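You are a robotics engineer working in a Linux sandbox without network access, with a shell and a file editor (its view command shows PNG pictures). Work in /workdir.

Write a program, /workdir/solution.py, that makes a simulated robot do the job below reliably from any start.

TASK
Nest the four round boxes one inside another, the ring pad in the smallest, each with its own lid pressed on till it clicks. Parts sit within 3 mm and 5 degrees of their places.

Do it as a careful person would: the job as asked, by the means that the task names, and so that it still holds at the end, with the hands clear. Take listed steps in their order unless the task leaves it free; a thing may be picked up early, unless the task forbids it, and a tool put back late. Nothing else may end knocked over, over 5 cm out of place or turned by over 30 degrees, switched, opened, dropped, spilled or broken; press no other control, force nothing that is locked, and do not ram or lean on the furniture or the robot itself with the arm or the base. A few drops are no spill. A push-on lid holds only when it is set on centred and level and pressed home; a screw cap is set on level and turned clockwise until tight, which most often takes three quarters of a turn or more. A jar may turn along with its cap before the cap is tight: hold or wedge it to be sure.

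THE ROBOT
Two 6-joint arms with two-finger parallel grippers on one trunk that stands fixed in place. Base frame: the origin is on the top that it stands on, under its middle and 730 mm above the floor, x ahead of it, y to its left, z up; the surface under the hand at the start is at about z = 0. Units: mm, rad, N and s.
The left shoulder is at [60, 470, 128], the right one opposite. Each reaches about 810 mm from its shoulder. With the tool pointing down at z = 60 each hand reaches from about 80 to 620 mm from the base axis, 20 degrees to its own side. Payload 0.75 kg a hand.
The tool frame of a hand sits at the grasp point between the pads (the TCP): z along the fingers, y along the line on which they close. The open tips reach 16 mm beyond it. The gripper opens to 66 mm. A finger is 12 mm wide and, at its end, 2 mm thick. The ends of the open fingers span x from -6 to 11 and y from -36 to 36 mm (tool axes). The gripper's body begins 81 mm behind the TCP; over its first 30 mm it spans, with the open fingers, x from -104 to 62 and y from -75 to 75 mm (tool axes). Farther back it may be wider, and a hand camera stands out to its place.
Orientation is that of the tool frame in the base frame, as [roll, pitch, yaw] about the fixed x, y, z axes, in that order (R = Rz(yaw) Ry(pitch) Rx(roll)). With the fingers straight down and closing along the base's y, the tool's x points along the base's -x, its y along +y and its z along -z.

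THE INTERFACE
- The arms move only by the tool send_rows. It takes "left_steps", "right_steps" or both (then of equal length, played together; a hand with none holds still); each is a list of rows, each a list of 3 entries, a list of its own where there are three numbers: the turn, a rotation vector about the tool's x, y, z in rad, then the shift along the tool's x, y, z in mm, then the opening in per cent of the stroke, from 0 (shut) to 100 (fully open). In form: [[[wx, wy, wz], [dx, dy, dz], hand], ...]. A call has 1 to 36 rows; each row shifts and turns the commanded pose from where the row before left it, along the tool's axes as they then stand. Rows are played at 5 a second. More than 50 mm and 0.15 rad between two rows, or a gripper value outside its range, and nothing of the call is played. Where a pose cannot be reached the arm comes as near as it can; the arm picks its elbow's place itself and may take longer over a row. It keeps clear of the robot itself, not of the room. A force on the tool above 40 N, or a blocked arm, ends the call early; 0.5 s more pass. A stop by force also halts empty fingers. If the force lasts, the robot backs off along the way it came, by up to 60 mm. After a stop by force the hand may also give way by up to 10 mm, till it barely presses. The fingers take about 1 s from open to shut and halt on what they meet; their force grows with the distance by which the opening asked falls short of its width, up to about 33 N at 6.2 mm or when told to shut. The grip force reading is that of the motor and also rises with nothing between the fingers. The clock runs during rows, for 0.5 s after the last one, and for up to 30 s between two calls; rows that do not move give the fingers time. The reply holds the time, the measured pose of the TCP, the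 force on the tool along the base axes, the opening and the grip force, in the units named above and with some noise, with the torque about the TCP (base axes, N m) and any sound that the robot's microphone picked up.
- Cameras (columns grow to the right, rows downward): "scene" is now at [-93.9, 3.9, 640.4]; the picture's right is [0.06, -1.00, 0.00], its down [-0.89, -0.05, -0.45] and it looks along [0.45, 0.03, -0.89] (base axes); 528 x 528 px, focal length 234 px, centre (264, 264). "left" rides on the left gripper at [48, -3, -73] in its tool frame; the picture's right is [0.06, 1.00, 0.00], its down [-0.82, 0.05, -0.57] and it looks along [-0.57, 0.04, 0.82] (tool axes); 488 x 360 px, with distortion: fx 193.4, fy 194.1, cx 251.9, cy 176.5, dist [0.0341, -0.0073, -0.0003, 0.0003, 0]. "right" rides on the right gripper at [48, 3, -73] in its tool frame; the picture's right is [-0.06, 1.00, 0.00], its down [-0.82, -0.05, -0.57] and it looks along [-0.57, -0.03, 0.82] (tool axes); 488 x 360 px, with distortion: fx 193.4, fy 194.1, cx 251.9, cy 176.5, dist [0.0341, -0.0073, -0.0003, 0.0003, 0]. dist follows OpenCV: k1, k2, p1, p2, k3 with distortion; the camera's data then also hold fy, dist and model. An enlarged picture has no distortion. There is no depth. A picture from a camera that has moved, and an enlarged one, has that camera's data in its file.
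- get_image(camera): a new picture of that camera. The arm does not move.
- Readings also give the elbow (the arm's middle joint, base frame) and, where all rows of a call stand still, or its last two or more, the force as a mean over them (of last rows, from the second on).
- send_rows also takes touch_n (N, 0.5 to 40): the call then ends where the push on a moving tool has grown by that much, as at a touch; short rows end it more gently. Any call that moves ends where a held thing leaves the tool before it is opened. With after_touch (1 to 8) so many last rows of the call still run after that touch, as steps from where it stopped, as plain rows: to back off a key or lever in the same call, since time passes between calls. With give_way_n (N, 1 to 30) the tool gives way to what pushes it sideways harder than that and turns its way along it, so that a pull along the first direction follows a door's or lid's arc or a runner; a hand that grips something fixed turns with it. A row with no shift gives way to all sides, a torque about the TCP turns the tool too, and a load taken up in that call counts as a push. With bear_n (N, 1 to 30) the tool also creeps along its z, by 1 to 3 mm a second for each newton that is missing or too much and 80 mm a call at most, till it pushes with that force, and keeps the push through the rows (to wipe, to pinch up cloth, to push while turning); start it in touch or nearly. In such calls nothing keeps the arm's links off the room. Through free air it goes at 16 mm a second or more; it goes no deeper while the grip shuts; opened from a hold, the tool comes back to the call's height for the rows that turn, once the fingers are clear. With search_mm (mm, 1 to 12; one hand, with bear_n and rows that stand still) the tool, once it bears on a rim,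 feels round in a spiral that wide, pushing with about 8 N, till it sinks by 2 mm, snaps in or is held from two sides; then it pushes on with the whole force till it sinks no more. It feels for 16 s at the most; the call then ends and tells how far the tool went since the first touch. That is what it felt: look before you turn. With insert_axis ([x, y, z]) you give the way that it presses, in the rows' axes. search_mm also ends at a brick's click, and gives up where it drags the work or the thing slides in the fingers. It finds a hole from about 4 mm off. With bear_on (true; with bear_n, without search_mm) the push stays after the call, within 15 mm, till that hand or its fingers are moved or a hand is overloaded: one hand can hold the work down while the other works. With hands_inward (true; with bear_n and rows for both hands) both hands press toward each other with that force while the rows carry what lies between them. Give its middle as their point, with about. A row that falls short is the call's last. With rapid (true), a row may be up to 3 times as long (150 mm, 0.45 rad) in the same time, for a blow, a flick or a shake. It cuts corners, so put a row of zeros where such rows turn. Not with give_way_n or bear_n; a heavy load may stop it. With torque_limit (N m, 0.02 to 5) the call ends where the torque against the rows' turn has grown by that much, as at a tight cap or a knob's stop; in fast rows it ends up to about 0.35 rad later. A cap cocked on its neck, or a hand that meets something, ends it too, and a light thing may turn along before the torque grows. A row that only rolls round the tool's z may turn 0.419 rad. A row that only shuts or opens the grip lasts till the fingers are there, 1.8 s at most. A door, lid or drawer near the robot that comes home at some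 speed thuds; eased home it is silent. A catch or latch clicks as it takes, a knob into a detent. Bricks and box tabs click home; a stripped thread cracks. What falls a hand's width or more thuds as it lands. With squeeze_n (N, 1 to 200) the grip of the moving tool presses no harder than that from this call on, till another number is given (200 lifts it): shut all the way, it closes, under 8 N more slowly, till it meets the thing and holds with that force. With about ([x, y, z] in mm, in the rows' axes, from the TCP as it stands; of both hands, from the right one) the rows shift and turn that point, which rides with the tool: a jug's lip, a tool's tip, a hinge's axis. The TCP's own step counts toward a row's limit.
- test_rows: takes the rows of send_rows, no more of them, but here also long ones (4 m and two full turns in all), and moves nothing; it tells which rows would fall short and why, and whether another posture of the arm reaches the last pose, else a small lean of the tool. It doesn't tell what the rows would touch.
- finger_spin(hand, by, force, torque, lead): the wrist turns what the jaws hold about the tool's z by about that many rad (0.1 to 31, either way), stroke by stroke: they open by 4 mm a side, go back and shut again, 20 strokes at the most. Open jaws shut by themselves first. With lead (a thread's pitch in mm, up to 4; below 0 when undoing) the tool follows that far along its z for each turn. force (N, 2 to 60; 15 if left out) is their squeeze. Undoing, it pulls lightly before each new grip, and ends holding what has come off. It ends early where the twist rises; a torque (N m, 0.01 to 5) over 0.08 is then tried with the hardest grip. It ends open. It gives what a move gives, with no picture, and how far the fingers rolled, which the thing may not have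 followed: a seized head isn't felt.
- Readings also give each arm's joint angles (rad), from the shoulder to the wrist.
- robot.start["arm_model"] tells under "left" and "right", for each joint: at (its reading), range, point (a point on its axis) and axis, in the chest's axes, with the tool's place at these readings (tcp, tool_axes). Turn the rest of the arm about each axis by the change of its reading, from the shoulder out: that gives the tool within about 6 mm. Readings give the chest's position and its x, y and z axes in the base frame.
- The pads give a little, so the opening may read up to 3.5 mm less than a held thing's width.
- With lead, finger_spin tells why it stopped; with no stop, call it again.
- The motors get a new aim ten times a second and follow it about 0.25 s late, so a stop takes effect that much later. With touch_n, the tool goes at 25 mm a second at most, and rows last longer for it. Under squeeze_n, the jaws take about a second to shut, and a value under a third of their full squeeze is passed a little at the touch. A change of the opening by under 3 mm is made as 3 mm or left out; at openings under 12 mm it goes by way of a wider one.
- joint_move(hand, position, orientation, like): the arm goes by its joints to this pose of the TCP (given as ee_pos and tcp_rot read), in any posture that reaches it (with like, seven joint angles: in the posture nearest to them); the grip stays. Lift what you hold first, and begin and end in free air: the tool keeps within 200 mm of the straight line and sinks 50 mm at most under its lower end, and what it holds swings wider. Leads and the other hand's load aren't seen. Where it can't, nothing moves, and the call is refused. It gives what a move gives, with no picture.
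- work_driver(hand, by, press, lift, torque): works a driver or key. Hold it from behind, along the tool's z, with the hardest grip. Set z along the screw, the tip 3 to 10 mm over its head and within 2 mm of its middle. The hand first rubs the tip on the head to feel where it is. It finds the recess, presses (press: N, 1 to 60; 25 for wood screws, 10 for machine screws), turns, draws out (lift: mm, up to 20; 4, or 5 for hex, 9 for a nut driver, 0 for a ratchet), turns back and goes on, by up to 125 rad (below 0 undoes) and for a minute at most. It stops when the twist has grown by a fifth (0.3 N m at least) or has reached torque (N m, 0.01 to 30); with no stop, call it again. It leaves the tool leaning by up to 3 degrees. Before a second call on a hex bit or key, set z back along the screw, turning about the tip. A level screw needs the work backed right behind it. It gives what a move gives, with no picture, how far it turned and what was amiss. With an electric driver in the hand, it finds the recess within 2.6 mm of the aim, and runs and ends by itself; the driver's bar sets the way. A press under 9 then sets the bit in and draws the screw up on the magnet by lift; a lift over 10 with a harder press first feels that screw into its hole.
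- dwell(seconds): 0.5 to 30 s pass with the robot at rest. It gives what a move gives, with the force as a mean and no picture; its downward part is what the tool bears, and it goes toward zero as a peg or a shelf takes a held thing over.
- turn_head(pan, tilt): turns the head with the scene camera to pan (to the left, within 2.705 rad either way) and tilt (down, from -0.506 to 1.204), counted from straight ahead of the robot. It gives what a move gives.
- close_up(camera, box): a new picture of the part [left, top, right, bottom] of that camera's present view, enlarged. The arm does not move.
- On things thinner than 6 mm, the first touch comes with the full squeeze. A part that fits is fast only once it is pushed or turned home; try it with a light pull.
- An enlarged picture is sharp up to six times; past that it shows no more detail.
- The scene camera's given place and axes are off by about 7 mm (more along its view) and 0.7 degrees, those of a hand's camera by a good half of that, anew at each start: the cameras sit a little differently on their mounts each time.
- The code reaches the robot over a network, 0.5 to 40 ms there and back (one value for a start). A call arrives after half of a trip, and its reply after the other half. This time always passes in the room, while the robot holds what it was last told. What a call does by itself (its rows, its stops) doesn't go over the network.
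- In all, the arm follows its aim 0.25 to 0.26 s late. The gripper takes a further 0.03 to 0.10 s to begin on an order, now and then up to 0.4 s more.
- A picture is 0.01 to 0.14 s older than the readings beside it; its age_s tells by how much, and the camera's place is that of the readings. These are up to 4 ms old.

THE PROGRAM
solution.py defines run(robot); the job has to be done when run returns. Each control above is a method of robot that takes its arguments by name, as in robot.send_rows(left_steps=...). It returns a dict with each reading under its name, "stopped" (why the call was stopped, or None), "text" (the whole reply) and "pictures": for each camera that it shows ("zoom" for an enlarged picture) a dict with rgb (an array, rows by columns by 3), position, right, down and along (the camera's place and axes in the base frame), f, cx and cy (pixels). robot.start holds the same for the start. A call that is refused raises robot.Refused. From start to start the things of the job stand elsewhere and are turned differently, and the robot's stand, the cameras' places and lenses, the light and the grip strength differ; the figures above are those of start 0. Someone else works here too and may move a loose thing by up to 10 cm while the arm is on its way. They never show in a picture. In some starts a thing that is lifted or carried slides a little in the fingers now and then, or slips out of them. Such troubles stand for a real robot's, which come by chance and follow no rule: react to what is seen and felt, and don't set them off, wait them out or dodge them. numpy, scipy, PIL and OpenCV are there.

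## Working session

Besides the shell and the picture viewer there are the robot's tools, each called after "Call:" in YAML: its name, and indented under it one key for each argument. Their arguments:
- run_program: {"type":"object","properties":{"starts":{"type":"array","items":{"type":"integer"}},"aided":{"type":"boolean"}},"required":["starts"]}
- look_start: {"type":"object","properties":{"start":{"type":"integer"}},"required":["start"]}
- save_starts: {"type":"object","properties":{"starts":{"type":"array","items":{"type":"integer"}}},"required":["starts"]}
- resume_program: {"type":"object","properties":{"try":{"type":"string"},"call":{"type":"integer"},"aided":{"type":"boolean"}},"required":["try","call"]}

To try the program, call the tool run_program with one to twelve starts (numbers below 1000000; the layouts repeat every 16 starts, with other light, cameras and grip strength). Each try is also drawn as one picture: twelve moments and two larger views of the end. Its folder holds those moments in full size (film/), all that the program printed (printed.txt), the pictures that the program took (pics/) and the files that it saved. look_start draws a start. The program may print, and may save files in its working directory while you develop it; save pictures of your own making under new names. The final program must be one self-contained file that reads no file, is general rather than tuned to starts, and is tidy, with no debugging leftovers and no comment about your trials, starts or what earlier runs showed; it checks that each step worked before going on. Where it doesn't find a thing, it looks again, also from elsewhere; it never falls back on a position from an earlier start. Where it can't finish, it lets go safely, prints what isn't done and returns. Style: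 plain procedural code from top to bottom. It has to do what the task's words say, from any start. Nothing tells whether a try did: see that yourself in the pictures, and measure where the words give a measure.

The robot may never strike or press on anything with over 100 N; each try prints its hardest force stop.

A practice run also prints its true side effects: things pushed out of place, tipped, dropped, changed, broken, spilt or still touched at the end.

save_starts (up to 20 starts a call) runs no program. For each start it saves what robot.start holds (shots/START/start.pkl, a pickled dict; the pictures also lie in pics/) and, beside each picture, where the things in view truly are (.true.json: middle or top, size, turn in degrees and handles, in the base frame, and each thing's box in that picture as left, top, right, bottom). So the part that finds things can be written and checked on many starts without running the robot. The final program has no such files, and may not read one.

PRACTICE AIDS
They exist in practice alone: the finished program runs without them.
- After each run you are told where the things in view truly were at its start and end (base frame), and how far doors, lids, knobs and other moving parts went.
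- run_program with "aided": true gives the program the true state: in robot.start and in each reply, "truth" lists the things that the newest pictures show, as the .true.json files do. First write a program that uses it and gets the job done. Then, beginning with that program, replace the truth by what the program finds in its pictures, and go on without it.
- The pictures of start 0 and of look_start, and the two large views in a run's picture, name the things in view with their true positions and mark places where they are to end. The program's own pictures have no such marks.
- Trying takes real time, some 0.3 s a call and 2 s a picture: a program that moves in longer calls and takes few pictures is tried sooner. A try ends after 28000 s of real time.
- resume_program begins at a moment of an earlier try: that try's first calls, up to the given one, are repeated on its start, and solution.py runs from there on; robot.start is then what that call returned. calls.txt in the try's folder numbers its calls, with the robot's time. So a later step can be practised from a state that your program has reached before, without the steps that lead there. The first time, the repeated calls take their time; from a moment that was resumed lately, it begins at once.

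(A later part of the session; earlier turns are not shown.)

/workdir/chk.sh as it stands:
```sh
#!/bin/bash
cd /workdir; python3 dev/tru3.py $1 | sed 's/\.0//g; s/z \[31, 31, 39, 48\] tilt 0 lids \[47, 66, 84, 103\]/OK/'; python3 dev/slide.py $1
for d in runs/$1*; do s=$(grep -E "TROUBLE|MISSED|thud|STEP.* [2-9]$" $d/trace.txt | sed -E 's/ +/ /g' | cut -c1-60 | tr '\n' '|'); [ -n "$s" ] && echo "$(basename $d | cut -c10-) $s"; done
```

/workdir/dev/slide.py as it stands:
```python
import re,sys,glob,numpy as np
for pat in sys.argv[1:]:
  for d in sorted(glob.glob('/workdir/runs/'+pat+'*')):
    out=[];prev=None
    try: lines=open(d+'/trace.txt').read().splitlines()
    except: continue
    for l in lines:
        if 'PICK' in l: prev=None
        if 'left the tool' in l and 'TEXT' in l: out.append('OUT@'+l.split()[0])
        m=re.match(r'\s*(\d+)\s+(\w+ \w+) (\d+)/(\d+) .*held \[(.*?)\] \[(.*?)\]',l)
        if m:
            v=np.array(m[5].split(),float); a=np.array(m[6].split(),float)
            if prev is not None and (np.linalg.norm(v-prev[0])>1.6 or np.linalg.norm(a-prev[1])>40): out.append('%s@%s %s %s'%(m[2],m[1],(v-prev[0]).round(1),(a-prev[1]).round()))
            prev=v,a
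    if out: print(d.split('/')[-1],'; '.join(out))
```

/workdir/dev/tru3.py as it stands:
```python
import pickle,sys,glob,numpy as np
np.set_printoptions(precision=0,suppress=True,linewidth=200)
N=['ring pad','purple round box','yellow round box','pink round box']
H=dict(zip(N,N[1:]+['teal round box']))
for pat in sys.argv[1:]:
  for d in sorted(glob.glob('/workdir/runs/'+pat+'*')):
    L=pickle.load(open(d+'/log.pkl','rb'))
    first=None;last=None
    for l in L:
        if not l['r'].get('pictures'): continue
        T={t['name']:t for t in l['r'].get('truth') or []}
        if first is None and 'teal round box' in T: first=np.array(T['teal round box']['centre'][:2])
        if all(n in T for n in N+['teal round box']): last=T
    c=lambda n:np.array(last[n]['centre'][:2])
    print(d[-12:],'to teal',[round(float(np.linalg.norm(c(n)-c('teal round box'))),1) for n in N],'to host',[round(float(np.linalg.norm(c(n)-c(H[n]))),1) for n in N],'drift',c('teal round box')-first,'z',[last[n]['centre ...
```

```bash
cd /workdir && python3 dev/final.py && ./chk.sh 060; grep -E "fit|TROUBLE|STEP|MISSED|PICK" runs/060_start40006/trace.txt | awk '$1>75 && $1<135' | cut -c1-120 | uniq | head -50
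```

```text
unused: []
long: []
lines 1566
0_start40006 to teal [2.2, 1, 1, 1] to host [1.4, 0, 0, 1] drift [0. 0.] OK
0_start61035 to teal [1.4, 0, 1, 1] to host [1.4, 1, 0, 1] drift [0. 0.] OK
0_start61041 to teal [1.4, 0, 0, 0] to host [1.4, 0, 0, 0] drift [-1.  1.] OK
0_start61062 to teal [2, 1.4, 1, 1] to host [1.4, 1, 0, 1] drift [0. 1.] OK
0_start61095 to teal [0, 0, 0, 0] to host [0, 0, 0, 0] drift [-1. -1.] z [31, 31, 39, 48] tilt 0 lids [0, 66, 84, 103]
0_start61111 to teal [0, 0, 1, 1] to host [0, 1, 0, 1] drift [-1.  0.] z [31, 31, 39, 48] tilt 0 lids [0, 66, 84, 103]
0_start61138 to teal [1, 1, 1, 1.4] to host [0, 1.4, 1, 1.4] drift [0. 1.] OK
0_start61159 to teal [1.4, 1, 1, 1] to host [1, 0, 0, 1] drift [ 0. -1.] z [31, 31, 39, 48] tilt 0 lids [0, 66, 84, 103]
0_start61173 to teal [0, 1, 1.4, 1] to host [1, 1, 1, 1] drift [0. 0.] OK
0_start61176 to teal [0, 0, 1, 0] to host [0, 1, 1, 0] drift [ 1. -1.] OK
0_start70005 to teal [1.4, 1, 1.4, 1] to host [1, 1, 1, 1] drift [0. 0.] OK
0_start73004 to teal [0, 1, 0, 1.4] to host [1, 1, 1.4, 1.4] drift [0. 1.] OK
060_start61035 yellow lid@360 [0.8 0.  2. ] [-7. -1.]; pink lid@461 [0.5 0.2 3.3] [-6.  2.]
060_start61138 pink lid@470 [0.6 0.1 5. ] [ 2. -1.]; teal lid@549 [ 2.3 -0.4  1.8] [-12. -22.]; teal lid@549 [-0.4  0.4  4.7] [ 7. 19.]
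060_start73004 purple lid@124 [1.9 0.1 1. ] [-8.  1.]; purple lid@124 [0.2 0.1 1.8] [-25.  -1.]
40006  92 TROUBLE the purple lid is not where it should be| 100 MISSED purple box 84 263| 115 TROUBLE the purple lid is not where it should be| 125 STEP the lid on the purple box 2|
61041  473 MISSED teal lid 32 95|
61173  177 TROUBLE the yellow box is not where it should be|
61176  482 TROUBLE the teal lid is not where it should be|
   84    fit scene f711 teb:173/174 pib:101/105 yeb:174/185 pub:21/50 tel:154/172 pil:31/34 yel:170/180 pul:151/185
   84 STEP the lid on the purple box 0
   84 PICK purple lid right lean 0.000 side 0 bearings 0.786 1.272 cost 1.197
   90    fit right f488 pul:94/142
   92    fit right f488 pul:0/128
   92    fit right f488 
   92    fit right f193 pul:19/87
   92    fit right f193 pul:35/78
   92    fit right f193 pul:34/81
   92    fit right f193 pul:19/90
   92    fit right f193 pul:19/87
   92    fit right f193 pul:35/78
   92    fit right f193 pul:34/81
   92    fit right f193 pul:20/90
   92    fit right f193 
   92 TROUBLE the purple lid is not where it should be
  100    fit scene f711 teb:173/174 pib:252/267 yeb:173/184 pub:84/263 tel:154/172 pil:163/177 yel:170/180
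  100    fit scene f711 teb:173/174 pib:251/267 yeb:173/184 tel:154/172 pil:163/177 yel:171/180
  100 MISSED purple box 84 263
  100    fit scene f711 pub:181/264
  100    fit scene f711 pub:190/265
  100    fit scene f711 pub:23/23
  100    fit scene f711 pub:22/22
  100    fit scene f711 
  100    fit scene f711 pub:0/224
  100    fit scene f711 pub:0/90
  100    fit scene f711 pub:0/42
  100    fit scene f711 pul:0/298
  100    fit scene f711 pul:0/98
  100    fit scene f711 pul:0/56
  100 STEP the lid on the purple box 1
  100    fit scene f711 teb:174/175 pib:253/267 yeb:174/185 pub:159/264 tel:154/172 pil:163/177 yel:171/180
  100    fit scene f711 pul:0/298
  100    fit scene f711 pul:0/98
  100    fit scene f711 pul:0/56
  108    fit right f193 teb:60/60 tel:6/6
  108    fit right f193 pul:50/105
  108    fit right f193 pul:71/91
  108 PICK purple lid right lean 0.524 side 0 bearings 1.688 1.274 cost 4.124
  113    fit right f486 teb:16/21 pul:48/81
  115    fit right f486 teb:7/13 pul:42/105
  115    fit right f193 pul:110/164
  115    fit right f193 pul:109/161
  115    fit right f193 pul:4/34
  115    fit right f193 pul:5/55
  115    fit right f193 pul:4/58
  115    fit right f193 pul:10/103
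  115    fit right f193 pul:10/105
  115    fit right f193 pul:10/113
  115    fit right f193 pul:8/109
```

```bash
cd /workdir && cp solution.py final_061.py && cp -r src src_061 && rm -f final_try.py && diff final_046.py solution.py; md5sum solution.py
```

```text
19c19
< WOOD = np.array([1.0, 0.85, 0.6])  # the board's colour, which serves for the white balance
---
> WOOD = np.array([1.0, 0.85, 0.6])  # the board's colour
40a41
> FINGER = np.array([1.04, 1.0, 0.88])  # the fingers' colour
331c332
< def white_balance(picture):
---
> def board_balance(picture):
343a345,350
> def finger_balance(rgb):
>     """Gains that give the fingers in the lower corners their usual colour. Dark things exaggerate a colour cast."""
>     gain = (FINGER / np.median([rgb[-90:, :50] + 0.1, rgb[-90:, -50:] + 0.1], axis=(0, 1, 2))) ** 0.72
>     return (gain / gain.mean()).astype(np.float32)
> 
> 
523c530
<     """The middle of the board: the place at which its outline best parts wood from what lies around it."""
---
>     """The middle of the board: the place within reach where its outline holds wood and best parts it from the rest."""
528c535
<     return grid.reshape(-1, 3)[(2 * even - less - more).argmax()]
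---
>     return grid.reshape(-1, 3)[((2.1 * even - less - more) * (length(grid) < 450)).argmax()]
907c914
<     """Place the hand's camera by where it sees the corners of the fingertips."""
---
>     """Set the white balance of the hand's camera, and place it by where it sees the corners of the fingertips."""
912,913c919,921
<         view = new_view(picture, hand.mount, world.gains[hand.name])
<         rgb = cv2.GaussianBlur(view.rgb, (0, 0), 1.0)
---
>         view = new_view(picture, hand.mount)
>         world.gains[hand.name] = finger_balance(view.rgb)
>         rgb = cv2.GaussianBlur(view.rgb * world.gains[hand.name], (0, 0), 1.0)
916c924
<         dark = ((bright < between) & (np.ptp(rgb, axis=2) < 0.25 * bright + 5)).astype(np.float32)
---
>         dark = ((bright < between) & (np.ptp(rgb, axis=2) < 0.3 * bright + 5)).astype(np.float32)
1462c1470
<     world.gains = {name: white_balance(picture) for name, picture in robot.start['pictures'].items()}
---
>     world.gains = {'scene': board_balance(robot.start['pictures']['scene'])}
15731bff2248c7d44f5890c1a856a732  solution.py
```

Call:
run_program:
  starts: [812000,812001,812002,812003,812004,812005,812006,812007,812008,812009,812010,812011]

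```text
start 812000: the program ran to its end; ended at 492 s after 327 calls; force stops 0; side effects: none; picture: runs/061_start812000/film.png
truly, at the start (base frame, mm): pink round box middle [151.0, -274.0, 45.0], turned 16.0 degrees; yellow round box middle [401.0, 136.0, 34.0], turned -106.0 degrees; purple round box middle [118.0, -97.0, 22.0], turned 144.0 degrees; ring pad middle [100.0, -25.0, 20.0], turned -48.0 degrees; teal round lid middle [177.0, 292.0, 28.0], turned -169.0 degrees; pink round lid middle [354.0, -170.0, 26.0], turned 98.0 degrees; yellow round lid middle [348.0, 330.0, 25.0], turned 98.0 degrees; purple round lid middle [402.0, 10.0, 23.0], turned -98.0 degrees; teal round box middle [245.0, 5.0, 57.0], turned -90.0 degrees; round box board middle [245.0, 5.0, 5.0], turned 90.0 degrees
truly, at the end (base frame, mm): teal round lid middle [246.0, 5.0, 103.0], turned 179.0 degrees

start 812001: the program ran to its end; ended at 556 s after 365 calls; force stops 0; side effects: none; picture: runs/061_start812001/film.png
truly, at the start (base frame, mm): pink round box middle [147.0, -266.0, 45.0], turned -121.0 degrees; yellow round box middle [440.0, 147.0, 34.0], turned 15.0 degrees; purple round box middle [143.0, -8.0, 22.0], turned -97.0 degrees; ring pad middle [169.0, 77.0, 20.0], turned 113.0 degrees; teal round lid middle [223.0, 299.0, 28.0], turned 69.0 degrees; pink round lid middle [393.0, -229.0, 26.0], turned 81.0 degrees; yellow round lid middle [412.0, 284.0, 25.0], turned 29.0 degrees; purple round lid middle [446.0, -8.0, 23.0], turned 94.0 degrees; teal round box middle [295.0, 5.0, 57.0], turned -90.0 degrees; round box board middle [295.0, 5.0, 5.0], turned 90.0 degrees
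truly, at the end (base frame, mm): teal round lid middle [294.0, 6.0, 103.0], turned 52.0 degrees
Setback: the grey pad is not where it should be

start 812002: the program ran to its end; ended at 548 s after 344 calls; force stops 0; side effects: none; picture: runs/061_start812002/film.png
truly, at the start (base frame, mm): pink round box middle [249.0, -391.0, 43.0], turned 157.0 degrees; yellow round box middle [486.0, 102.0, 34.0], turned 10.0 degrees; purple round box middle [204.0, -128.0, 22.0], turned 159.0 degrees; ring pad middle [237.0, 45.0, 20.0], turned 89.0 degrees; teal round lid middle [289.0, 256.0, 28.0], turned -72.0 degrees; pink round lid middle [484.0, -298.0, 26.0], turned -35.0 degrees; yellow round lid middle [480.0, 264.0, 23.0], turned -47.0 degrees; purple round lid middle [306.0, -182.0, 23.0], turned -19.0 degrees; teal round box middle [345.0, -45.0, 57.0], turned -90.0 degrees; round box board middle [345.0, -45.0, 5.0], turned 90.0 degrees
truly, at the end (base frame, mm): teal round lid middle [345.0, -45.0, 103.0], turned -89.0 degrees; teal round box middle [345.0, -45.0, 57.0], turned -89.0 degrees; round box board middle [345.0, -45.0, 5.0], turned 90.0 degrees

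start 812003: the program ran to its end; ended at 537 s after 348 calls; force stops 0; side effects: none; picture: runs/061_start812003/film.png
truly, at the start (base frame, mm): pink round box middle [136.0, -297.0, 45.0], turned 104.0 degrees; yellow round box middle [459.0, 117.0, 33.0], turned 103.0 degrees; purple round box middle [196.0, -159.0, 22.0], turned -119.0 degrees; ring pad middle [183.0, 91.0, 20.0], turned 167.0 degrees; teal round lid middle [233.0, 240.0, 28.0], turned -90.0 degrees; pink round lid middle [400.0, -288.0, 26.0], turned 35.0 degrees; yellow round lid middle [429.0, 346.0, 21.0], turned 129.0 degrees; purple round lid middle [432.0, 8.0, 23.0], turned 28.0 degrees; teal round box middle [295.0, 5.0, 57.0], turned -90.0 degrees; round box board middle [295.0, 5.0, 5.0], turned 90.0 degrees
truly, at the end (base frame, mm): teal round lid middle [295.0, 6.0, 103.0], turned -103.0 degrees
Setback: the right arm was stopped: stopped in row 7 (right hand): the held thing left the tool; the commanded pose is now the measured one

start 812004: the program ran to its end; ended at 530 s after 345 calls; force stops 0; side effects: none; picture: runs/061_start812004/film.png
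truly, at the start (base frame, mm): pink round box middle [173.0, -255.0, 45.0], turned 161.0 degrees; yellow round box middle [449.0, 114.0, 34.0], turned 92.0 degrees; purple round box middle [151.0, -38.0, 22.0], turned 177.0 degrees; ring pad middle [149.0, 58.0, 20.0], turned 69.0 degrees; teal round lid middle [233.0, 240.0, 28.0], turned -90.0 degrees; pink round lid middle [387.0, -182.0, 26.0], turned 103.0 degrees; yellow round lid middle [393.0, 354.0, 22.0], turned 113.0 degrees; purple round lid middle [366.0, -337.0, 20.0], turned -168.0 degrees; teal round box middle [295.0, 5.0, 57.0], turned -90.0 degrees; round box board middle [295.0, 5.0, 5.0], turned 90.0 degrees
truly, at the end (base frame, mm): teal round lid middle [295.0, 6.0, 103.0], turned -101.0 degrees
Setback: the left arm was stopped: stopped in row 24 (left hand): the held thing left the tool; the commanded pose is now the measured one

start 812005: the program ran to its end; ended at 505 s after 342 calls; force stops 0; side effects: none; picture: runs/061_start812005/film.png
truly, at the start (base frame, mm): pink round box middle [170.0, -280.0, 45.0], turned -28.0 degrees; yellow round box middle [390.0, 170.0, 34.0], turned -90.0 degrees; purple round box middle [190.0, -120.0, 22.0], turned -90.0 degrees; ring pad middle [147.0, -23.0, 20.0], turned 41.0 degrees; teal round lid middle [219.0, 325.0, 28.0], turned 31.0 degrees; pink round lid middle [392.0, -256.0, 26.0], turned -48.0 degrees; yellow round lid middle [426.0, 288.0, 25.0], turned 28.0 degrees; purple round lid middle [405.0, -105.0, 23.0], turned -90.0 degrees; teal round box middle [295.0, 5.0, 57.0], turned -90.0 degrees; round box board middle [295.0, 5.0, 5.0], turned 90.0 degrees
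truly, at the end (base frame, mm): teal round lid middle [295.0, 5.0, 103.0], turned 10.0 degrees

start 812006: the program ran to its end; ended at 520 s after 344 calls; force stops 0; side effects: none; picture: runs/061_start812006/film.png
truly, at the start (base frame, mm): pink round box middle [184.0, -282.0, 45.0], turned 88.0 degrees; yellow round box middle [450.0, 141.0, 34.0], turned 77.0 degrees; purple round box middle [159.0, -158.0, 22.0], turned 40.0 degrees; ring pad middle [175.0, 23.0, 20.0], turned 5.0 degrees; teal round lid middle [223.0, 302.0, 28.0], turned -56.0 degrees; pink round lid middle [353.0, -273.0, 26.0], turned 5.0 degrees; yellow round lid middle [441.0, 296.0, 25.0], turned 149.0 degrees; purple round lid middle [435.0, -95.0, 23.0], turned 74.0 degrees; teal round box middle [295.0, 5.0, 57.0], turned -90.0 degrees; round box board middle [295.0, 5.0, 5.0], turned 90.0 degrees
truly, at the end (base frame, mm): teal round lid middle [295.0, 5.0, 103.0], turned -73.0 degrees

start 812007: the program ran to its end; ended at 244 s after 57 calls; force stops 0; side effects: none; picture: runs/061_start812007/film.png
truly, at the start (base frame, mm): pink round box middle [246.0, -269.0, 45.0], turned -157.0 degrees; yellow round box middle [479.0, 212.0, 34.0], turned -131.0 degrees; purple round box middle [206.0, 89.0, 22.0], turned 124.0 degrees; ring pad middle [230.0, -9.0, 20.0], turned 103.0 degrees; teal round lid middle [280.0, 344.0, 28.0], turned -42.0 degrees; pink round lid middle [432.0, -281.0, 25.0], turned 139.0 degrees; yellow round lid middle [486.0, 356.0, 23.0], turned -148.0 degrees; purple round lid middle [480.0, 79.0, 23.0], turned 104.0 degrees; teal round box middle [345.0, 55.0, 57.0], turned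 -90.0 degrees; round box board middle [345.0, 55.0, 5.0], turned 90.0 degrees
truly, at the end (base frame, mm): pink round box middle [246.0, -269.0, 45.0], turned -157.0 degrees; yellow round box middle [479.0, 212.0, 34.0], turned -131.0 degrees; purple round box middle [206.0, 89.0, 22.0], turned 124.0 degrees; ring pad middle [218.0, -89.0, 20.0], turned 108.0 degrees; teal round lid middle [280.0, 344.0, 28.0], turned -42.0 degrees; pink round lid middle [432.0, -281.0, 25.0], turned 139.0 degrees; yellow round lid middle [486.0, 356.0, 23.0], turned -148.0 degrees; purple round lid middle [480.0, 79.0, 23.0], turned 104.0 degrees; teal round box middle [345.0, 55.0, 57.0], turned -90.0 degrees; round box board middle [345.0, 55.0, 5.0], turned 90.0 degrees
Setback: the grey pad is not where it should be
Setback: no hand can take the grey pad to its place
Setback: no hand can take the grey pad to its place
Setback: no hand can take the grey pad to its place
Setback: no hand can take the grey pad to its place
Setback: no hand can take the grey pad to its place
Setback: no hand can take the grey pad to its place
Not done: the ring pad in the purple box
Not done: the lid on the purple box
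Not done: the pink box in the teal one
Not done: the yellow box in the pink one
Not done: the purple box in the middle of the yellow one
Not done: the lid on the yellow box
Not done: the yellow box in the middle of the pink one
Not done: the lid on the pink box
Not done: the pink box in the middle of the teal one
Not done: the lid on the teal box

start 812008: the program ran to its end; ended at 558 s after 357 calls; force stops 0; side effects: none; picture: runs/061_start812008/film.png
truly, at the start (base frame, mm): pink round box middle [172.0, -287.0, 44.0], turned 177.0 degrees; yellow round box middle [460.0, 138.0, 34.0], turned -161.0 degrees; purple round box middle [219.0, -97.0, 22.0], turned -28.0 degrees; ring pad middle [230.0, -13.0, 20.0], turned -103.0 degrees; teal round lid middle [278.0, 210.0, 28.0], turned 81.0 degrees; pink round lid middle [334.0, -379.0, 26.0], turned -13.0 degrees; yellow round lid middle [467.0, 262.0, 25.0], turned -69.0 degrees; purple round lid middle [503.0, -159.0, 23.0], turned 27.0 degrees; teal round box middle [345.0, -45.0, 57.0], turned -90.0 degrees; round box board middle [345.0, -45.0, 5.0], turned 90.0 degrees
truly, at the end (base frame, mm): teal round lid middle [345.0, -45.0, 103.0], turned 70.0 degrees; teal round box middle [345.0, -45.0, 57.0], turned -90.0 degrees; round box board middle [345.0, -45.0, 5.0], turned 90.0 degrees

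start 812009: the program ran to its end; ended at 553 s after 365 calls; force stops 0; side effects: none; picture: runs/061_start812009/film.png
truly, at the start (base frame, mm): pink round box middle [204.0, -212.0, 45.0], turned 162.0 degrees; yellow round box middle [486.0, 155.0, 34.0], turned -7.0 degrees; purple round box middle [201.0, -93.0, 22.0], turned -114.0 degrees; ring pad middle [212.0, 9.0, 20.0], turned 126.0 degrees; teal round lid middle [270.0, 321.0, 28.0], turned -61.0 degrees; pink round lid middle [448.0, -273.0, 26.0], turned -54.0 degrees; yellow round lid middle [493.0, 330.0, 21.0], turned -35.0 degrees; purple round lid middle [495.0, -4.0, 23.0], turned -151.0 degrees; teal round box middle [345.0, 5.0, 57.0], turned -90.0 degrees; round box board middle [345.0, 5.0, 5.0], turned 90.0 degrees
truly, at the end (base frame, mm): teal round lid middle [345.0, 6.0, 103.0], turned -84.0 degrees

start 812010: the program ran to its end; ended at 484 s after 320 calls; force stops 0; side effects: none; picture: runs/061_start812010/film.png
truly, at the start (base frame, mm): pink round box middle [202.0, -271.0, 45.0], turned -104.0 degrees; yellow round box middle [420.0, 203.0, 34.0], turned 169.0 degrees; purple round box middle [160.0, 37.0, 22.0], turned -93.0 degrees; ring pad middle [170.0, 110.0, 20.0], turned -90.0 degrees; teal round lid middle [233.0, 240.0, 28.0], turned -90.0 degrees; pink round lid middle [373.0, -277.0, 26.0], turned -74.0 degrees; yellow round lid middle [403.0, 331.0, 25.0], turned -128.0 degrees; purple round lid middle [413.0, -57.0, 23.0], turned 2.0 degrees; teal round box middle [295.0, 5.0, 57.0], turned -90.0 degrees; round box board middle [295.0, 5.0, 5.0], turned 90.0 degrees
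truly, at the end (base frame, mm): teal round lid middle [295.0, 6.0, 103.0], turned -101.0 degrees

start 812011: the program ran to its end; ended at 570 s after 356 calls; force stops 0; side effects: none; picture: runs/061_start812011/film.png
truly, at the start (base frame, mm): pink round box middle [213.0, -243.0, 45.0], turned -172.0 degrees; yellow round box middle [471.0, 153.0, 34.0], turned -4.0 degrees; purple round box middle [201.0, -62.0, 22.0], turned -113.0 degrees; ring pad middle [205.0, 10.0, 20.0], turned 138.0 degrees; teal round lid middle [268.0, 142.0, 28.0], turned -173.0 degrees; pink round lid middle [415.0, -232.0, 26.0], turned 21.0 degrees; yellow round lid middle [432.0, 289.0, 24.0], turned 4.0 degrees; purple round lid middle [497.0, -91.0, 23.0], turned 58.0 degrees; teal round box middle [345.0, -45.0, 57.0], turned -90.0 degrees; round box board middle [345.0, -45.0, 5.0], turned 90.0 degrees
truly, at the end (base frame, mm): teal round lid middle [345.0, -45.0, 103.0], turned -176.0 degrees; teal round box middle [345.0, -45.0, 57.0], turned -90.0 degrees; round box board middle [345.0, -45.0, 5.0], turned 90.0 degrees
```

```bash
cd /workdir && md5sum solution.py final_061.py && ls runs | tail -20 && wc -l src/*.py && cat runs/061_start812007/printed.txt | head -60
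```

```text
15731bff2248c7d44f5890c1a856a732  solution.py
15731bff2248c7d44f5890c1a856a732  final_061.py
060_start61095
060_start61111
060_start61138
060_start61159
060_start61173
060_start61176
060_start70005
060_start73004
061_start812000
061_start812001
061_start812002
061_start812003
061_start812004
061_start812005
061_start812006
061_start812007
061_start812008
061_start812009
061_start812010
061_start812011
   39 src/dbg.py
  717 src/p1.py
  235 src/p2.py
  198 src/p3.py
  446 src/p4.py
   29 src/x1.py
   26 src/x2.py
   31 src/x3.py
   15 src/x4.py
   29 src/x5.py
   28 src/x6.py
   10 src/x7.py
   17 src/x8.py
   19 src/x9.py
 1839 total
Setback: the grey pad is not where it should be
Setback: no hand can take the grey pad to its place
Setback: no hand can take the grey pad to its place
Setback: no hand can take the grey pad to its place
Setback: no hand can take the grey pad to its place
Setback: no hand can take the grey pad to its place
Setback: no hand can take the grey pad to its place
Not done: the ring pad in the purple box
Not done: the lid on the purple box
Not done: the pink box in the teal one
Not done: the yellow box in the pink one
Not done: the purple box in the middle of the yellow one
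Not done: the lid on the yellow box
Not done: the yellow box in the middle of the pink one
Not done: the lid on the pink box
Not done: the pink box in the middle of the teal one
Not done: the lid on the teal box
```

```bash
cd /workdir && cat src/p3.py
```

```text
# ---------------------------------------------------------------- looking at the work

def look(world, hand, parts, reach=4, scene=False):
    """Measure these parts with a hand's camera, and perhaps the scene camera too. Gives those that are missed."""
    for part in parts:
        jostle(world, part, 0.3)
    points = np.vstack([around(part, reach + 4) for part in parts])
    views = [take(world, eye, points) for eye in [hand.eye] + [world.eye] * scene]
    missed = names(observe(world, views, reach))
    for part in parts:  # trace(
        trace('  ', part.name, '%d/%d' % (part.met, part.expected), part.p, 'axis', (part.R[:2, 2] * 1000).round(), *(['held', hand.R.T @ (part.p - hand.p), (hand.R.T @ part.R[:, 2] * 1000)[:2].round()] if part.holder else []))
    return [part for part in parts if part.name in missed]


def check_place(world, hand, part, reach, others=(), scene=False):
    """Measure a part that must be in plain view."""
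    look(world, hand, [part, *others], reach, scene)
    if not is_seen(part):
        forget(world, part)
        search_all(world, [take(world, hand.eye)])
        raise RuntimeError(f'the {part.name} is not where it should be')


def check_rest(world, hand, part):
    """See from close by how a part rests. From afar, a small one looks level even if it leans over an edge."""
    axis, ways = part.R[:, 2], ways_to_rest(world, part, level(part.p) + BOARD * UP)
    search(world, [take(world, hand.eye, around(part, 15))], part, [ways])
    if angle_between(axis, part.R[:, 2]) > 0.15:
        raise RuntimeError(f'the {part.name} does not lie as it seemed to')


def hold_doubt(hand, size):
    """How a load may shift and turn in the fingers."""
    loose = 1 if hand.grasp.side else 0.2
    return size * np.array([1, loose, 1, 0.03 * loose, 0.03, 0.03])


def check_load(world, hand, others=(), reach=4):
    """Measure how the load sits in the fingers, and the parts that it is going to."""
    for wide in (reach, 14):
        loosen(world, hand.load, hold_doubt(hand, wide / 4))
        missed = look(world, hand, [hand.load, *others], wide, True)
        if hand.load.met > 0.55 * hand.load.expected:
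            break
    if hand.gap < 0.4 * hand.grasp.width or missed:
        raise RuntimeError(f'the {(missed or [hand.load])[0].name} is not where it should be')


def find_arm(world, hand):
    """Learn the first of an arm's errors from two wide views of the parts."""
    teal, hand.opening = world.parts['teal box'], STROKE
    for far in (0, 1):
        p = level(hand.shoulder + (0.6 + 0.15 * far) * (teal.p - hand.shoulder)) + (190 - 30 * far) * UP
        reach_out(world, hand, p, aim(bearing_of(hand, p) + (0.5 - far) * 0.8, 0.1 + 0.1 * far))
        views, state, cov = [take(world, hand.eye)], world.state, world.cov
        for shift in ((0, 0), (18, 0), (-18, 0), (0, 18), (0, -18)):
            world.state, world.cov = state.copy(), cov.copy()
            world.state[hand.slot.start + 10:hand.slot.start + 12] += shift
            refresh(world)
            observe(world, views, 12 if far else 28)
            if sum(part.met for part in known_parts(world)) > 0.5 * sum(part.expected for part in known_parts(world)):
                break
        else:
            world.state, world.cov = state, cov
            refresh(world)
            raise RuntimeError(f'the {hand.name} camera does not show the parts as the scene camera does')


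def look_down(world, place):
    """The view of a place from above with the nearer hand's camera, in a list that is empty if it is out of reach."""
    hand = min(world.hands, key=lambda hand: apart(hand.shoulder, place))
    p = level(place) + 40 * unit(level(hand.shoulder - place)) + 180 * UP
    R = within_reach(hand, p, aim(bearing_of(hand, p), 0.15))
    if not (hand.ready and p[0] > 150 and 250 < stretch(hand, p, R) <= REACH):
        return []
    reach_out(world, hand, p, R)
    views = [take(world, hand.eye)]
    observe(world, views)
    return views


def look_for(world, part):
    """Search for a part from the scene camera's clear view, and then from above with the hands' cameras."""
    if part.known:
        return
    for hand in world.hands:
        park(world, hand)
    survey(world)
    for place in [part.p] + [np.array([x, y, 0]) for y in (0, 180, -180, 320, -320) for x in (220, 440)]:
        views = [] if part.known else look_down(world, place)
        if views:
            search_all(world, views)
    if not part.known:
        part.not_at = []
        raise RuntimeError(f'the {part.name} is nowhere to be seen')


# ---------------------------------------------------------------- planning

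def new_grasp(part, lean, side):
    """A lid is taken by its knob, a wide box by the wall on one side, and a small thing gently across its top."""
    if part.kind == 'lid':
        point, width, squeeze = [0, 0, part.h + 3 + 5 * np.sin(abs(lean))], 2 * KNOB_R, 200
    elif side:
        width, squeeze = part.top - part.inner, 200
        point = [0, side * (part.inner + width / 2), part.h - 11 - part.r / 9]
    else:
        point, width, squeeze = [0, 0, 0.63 * part.h], 2 * part.r, 7
    axes = aim(0, lean)
    return Record(lean=lean, side=side, foot=-(point @ axes), axis=UP @ axes, width=width, squeeze=squeeze,
                  opening=width + 15, release=width + 10)


def tool_pose(grasp, bearing, foot, axis=UP):
    """The hand's pose when the part that it holds has this foot and axis."""
    R = aim(bearing, grasp.lean)
    R = turn_onto(R @ grasp.axis, axis) @ R
    return foot - R @ grasp.foot, R


def clearance(world, part, p, R, opening):
    """How far the hand stays from everything but this part."""
    points = np.vstack([finger_points(opening, -1, 0.25), finger_points(opening, 1, 0.25), body_points()]) @ R.T + p
    gaps = [length(level(points)) - POST_R, 3 * (points[:, 2] - BOARD)]
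    for other in known_parts(world):
        if other.name != part.name:
            local = (points - other.p) @ other.R
            radius = length(local[:, :2])
            top = other.h + (KNOB_H if other.kind == 'lid' else 0)
            aside = other.inner - radius if apart(p, other.p) < other.inner else radius - other.r
            gaps.append(np.maximum(aside, local[:, 2] - top))
    return np.min(gaps)


def best_bearing(world, hand, part, grasp, foot, axis, height, opening, shy=0.0):
    """The cost of the best way to hold the part at this place and up to this height above, and its bearing."""
    natural, best = bearing_of(hand, foot), (np.inf, 0.0)
    for off in sorted(np.radians(np.arange(-90, 91, 15)), key=abs):
        cost = 0.5 * off ** 2
        if cost > best[0]:
            break
        p, R = tool_pose(grasp, natural + off, foot, axis)
        p = p + shy * unit(level(foot - p))
        far = max(stretch(hand, p, R), stretch(hand, p + height * UP, R))
        if far < REACH and stretch(hand, p, R) > 200 and R[:, 2] @ unit(level(hand.shoulder - p)) < 0.4:
            room = clearance(world, part, p, R, opening)
            cost += 3 * ramp(room, 16, 0) ** 2 + 0.3 * ramp(far, 540, REACH)
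            if room > 1.5 and cost < best[0]:
                best = cost, natural + off
    return best


def best_plan(world, part, foot, height=30, shy=0.0):
    """The best hand and grasp to take the part to this place. The cost is infinite if there is none."""
    sides = (-1, 1) if part.kind == 'box' and part.r > SMALL else (0,)
    choices = [(hand, new_grasp(part, lean, side)) for lean in LEANS for hand in world.hands for side in sides]
    best = Record(cost=np.inf)
    for hand, grasp in [(part.holder, part.holder.grasp)] if part.holder else choices:
        cost, taking = 8 * grasp.lean ** 2 + 0.15 * hand.parked, None
        if cost < best.cost and not part.holder:
            more, taking = best_bearing(world, hand, part, grasp, part.p, part.R[:, 2], 20, grasp.opening)
            cost += more
        if cost < best.cost:
            more, bearing = best_bearing(world, hand, part, grasp, foot, UP, height, grasp.release, shy)
            if cost + more < best.cost:
                best = Record(cost=cost + more, hand=hand, grasp=grasp, taking=taking, bearing=bearing, foot=foot)
    return best


def free_spots(world, part):
    """Places where the part could stand, each with the share of bare board under it."""
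    spots = np.mgrid[100:480:20.0, -340:341:20.0, BOARD:BOARD + 1].reshape(3, -1).T
    for other in known_parts(world):
        if other is not part:
            spots = spots[apart(spots, other.p) > other.r + part.r + 10]
    spots = spots[length(level(spots)) > POST_R + part.r + 30]
    rings = spots[:, None] + min(part.r, 30) * RING
    wood = [sample(likeness(view.rgb, 'wood').astype(np.float32) * (1 - view.hidden), project(view, rings))
            for view in world.views]
    return zip(spots + part.under * UP, np.max(wood, axis=0).mean(1))


def best_detour(world, part, *onward):
    """The best plan to stand the part on a free spot, from where it can be taken onward."""
    best = Record(cost=np.inf)
    for spot, wood in sorted(free_spots(world, part), key=lambda pair: apart(pair[0], part.p)):
        cost = 8 * (1 - wood) + apart(spot, part.p) / 200
        if cost < best.cost and onward:
            cost += best_plan(world, Record(**{**vars(part), 'p': spot, 'R': np.eye(3), 'holder': None}), *onward).cost
        if cost < best.cost:
            plan = best_plan(world, part, spot)
            plan.cost += cost
            best = plan if plan.cost < best.cost else best
    if best.cost == np.inf:
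        raise RuntimeError(f'no hand can take the {part.name} to its place')
    return best
```

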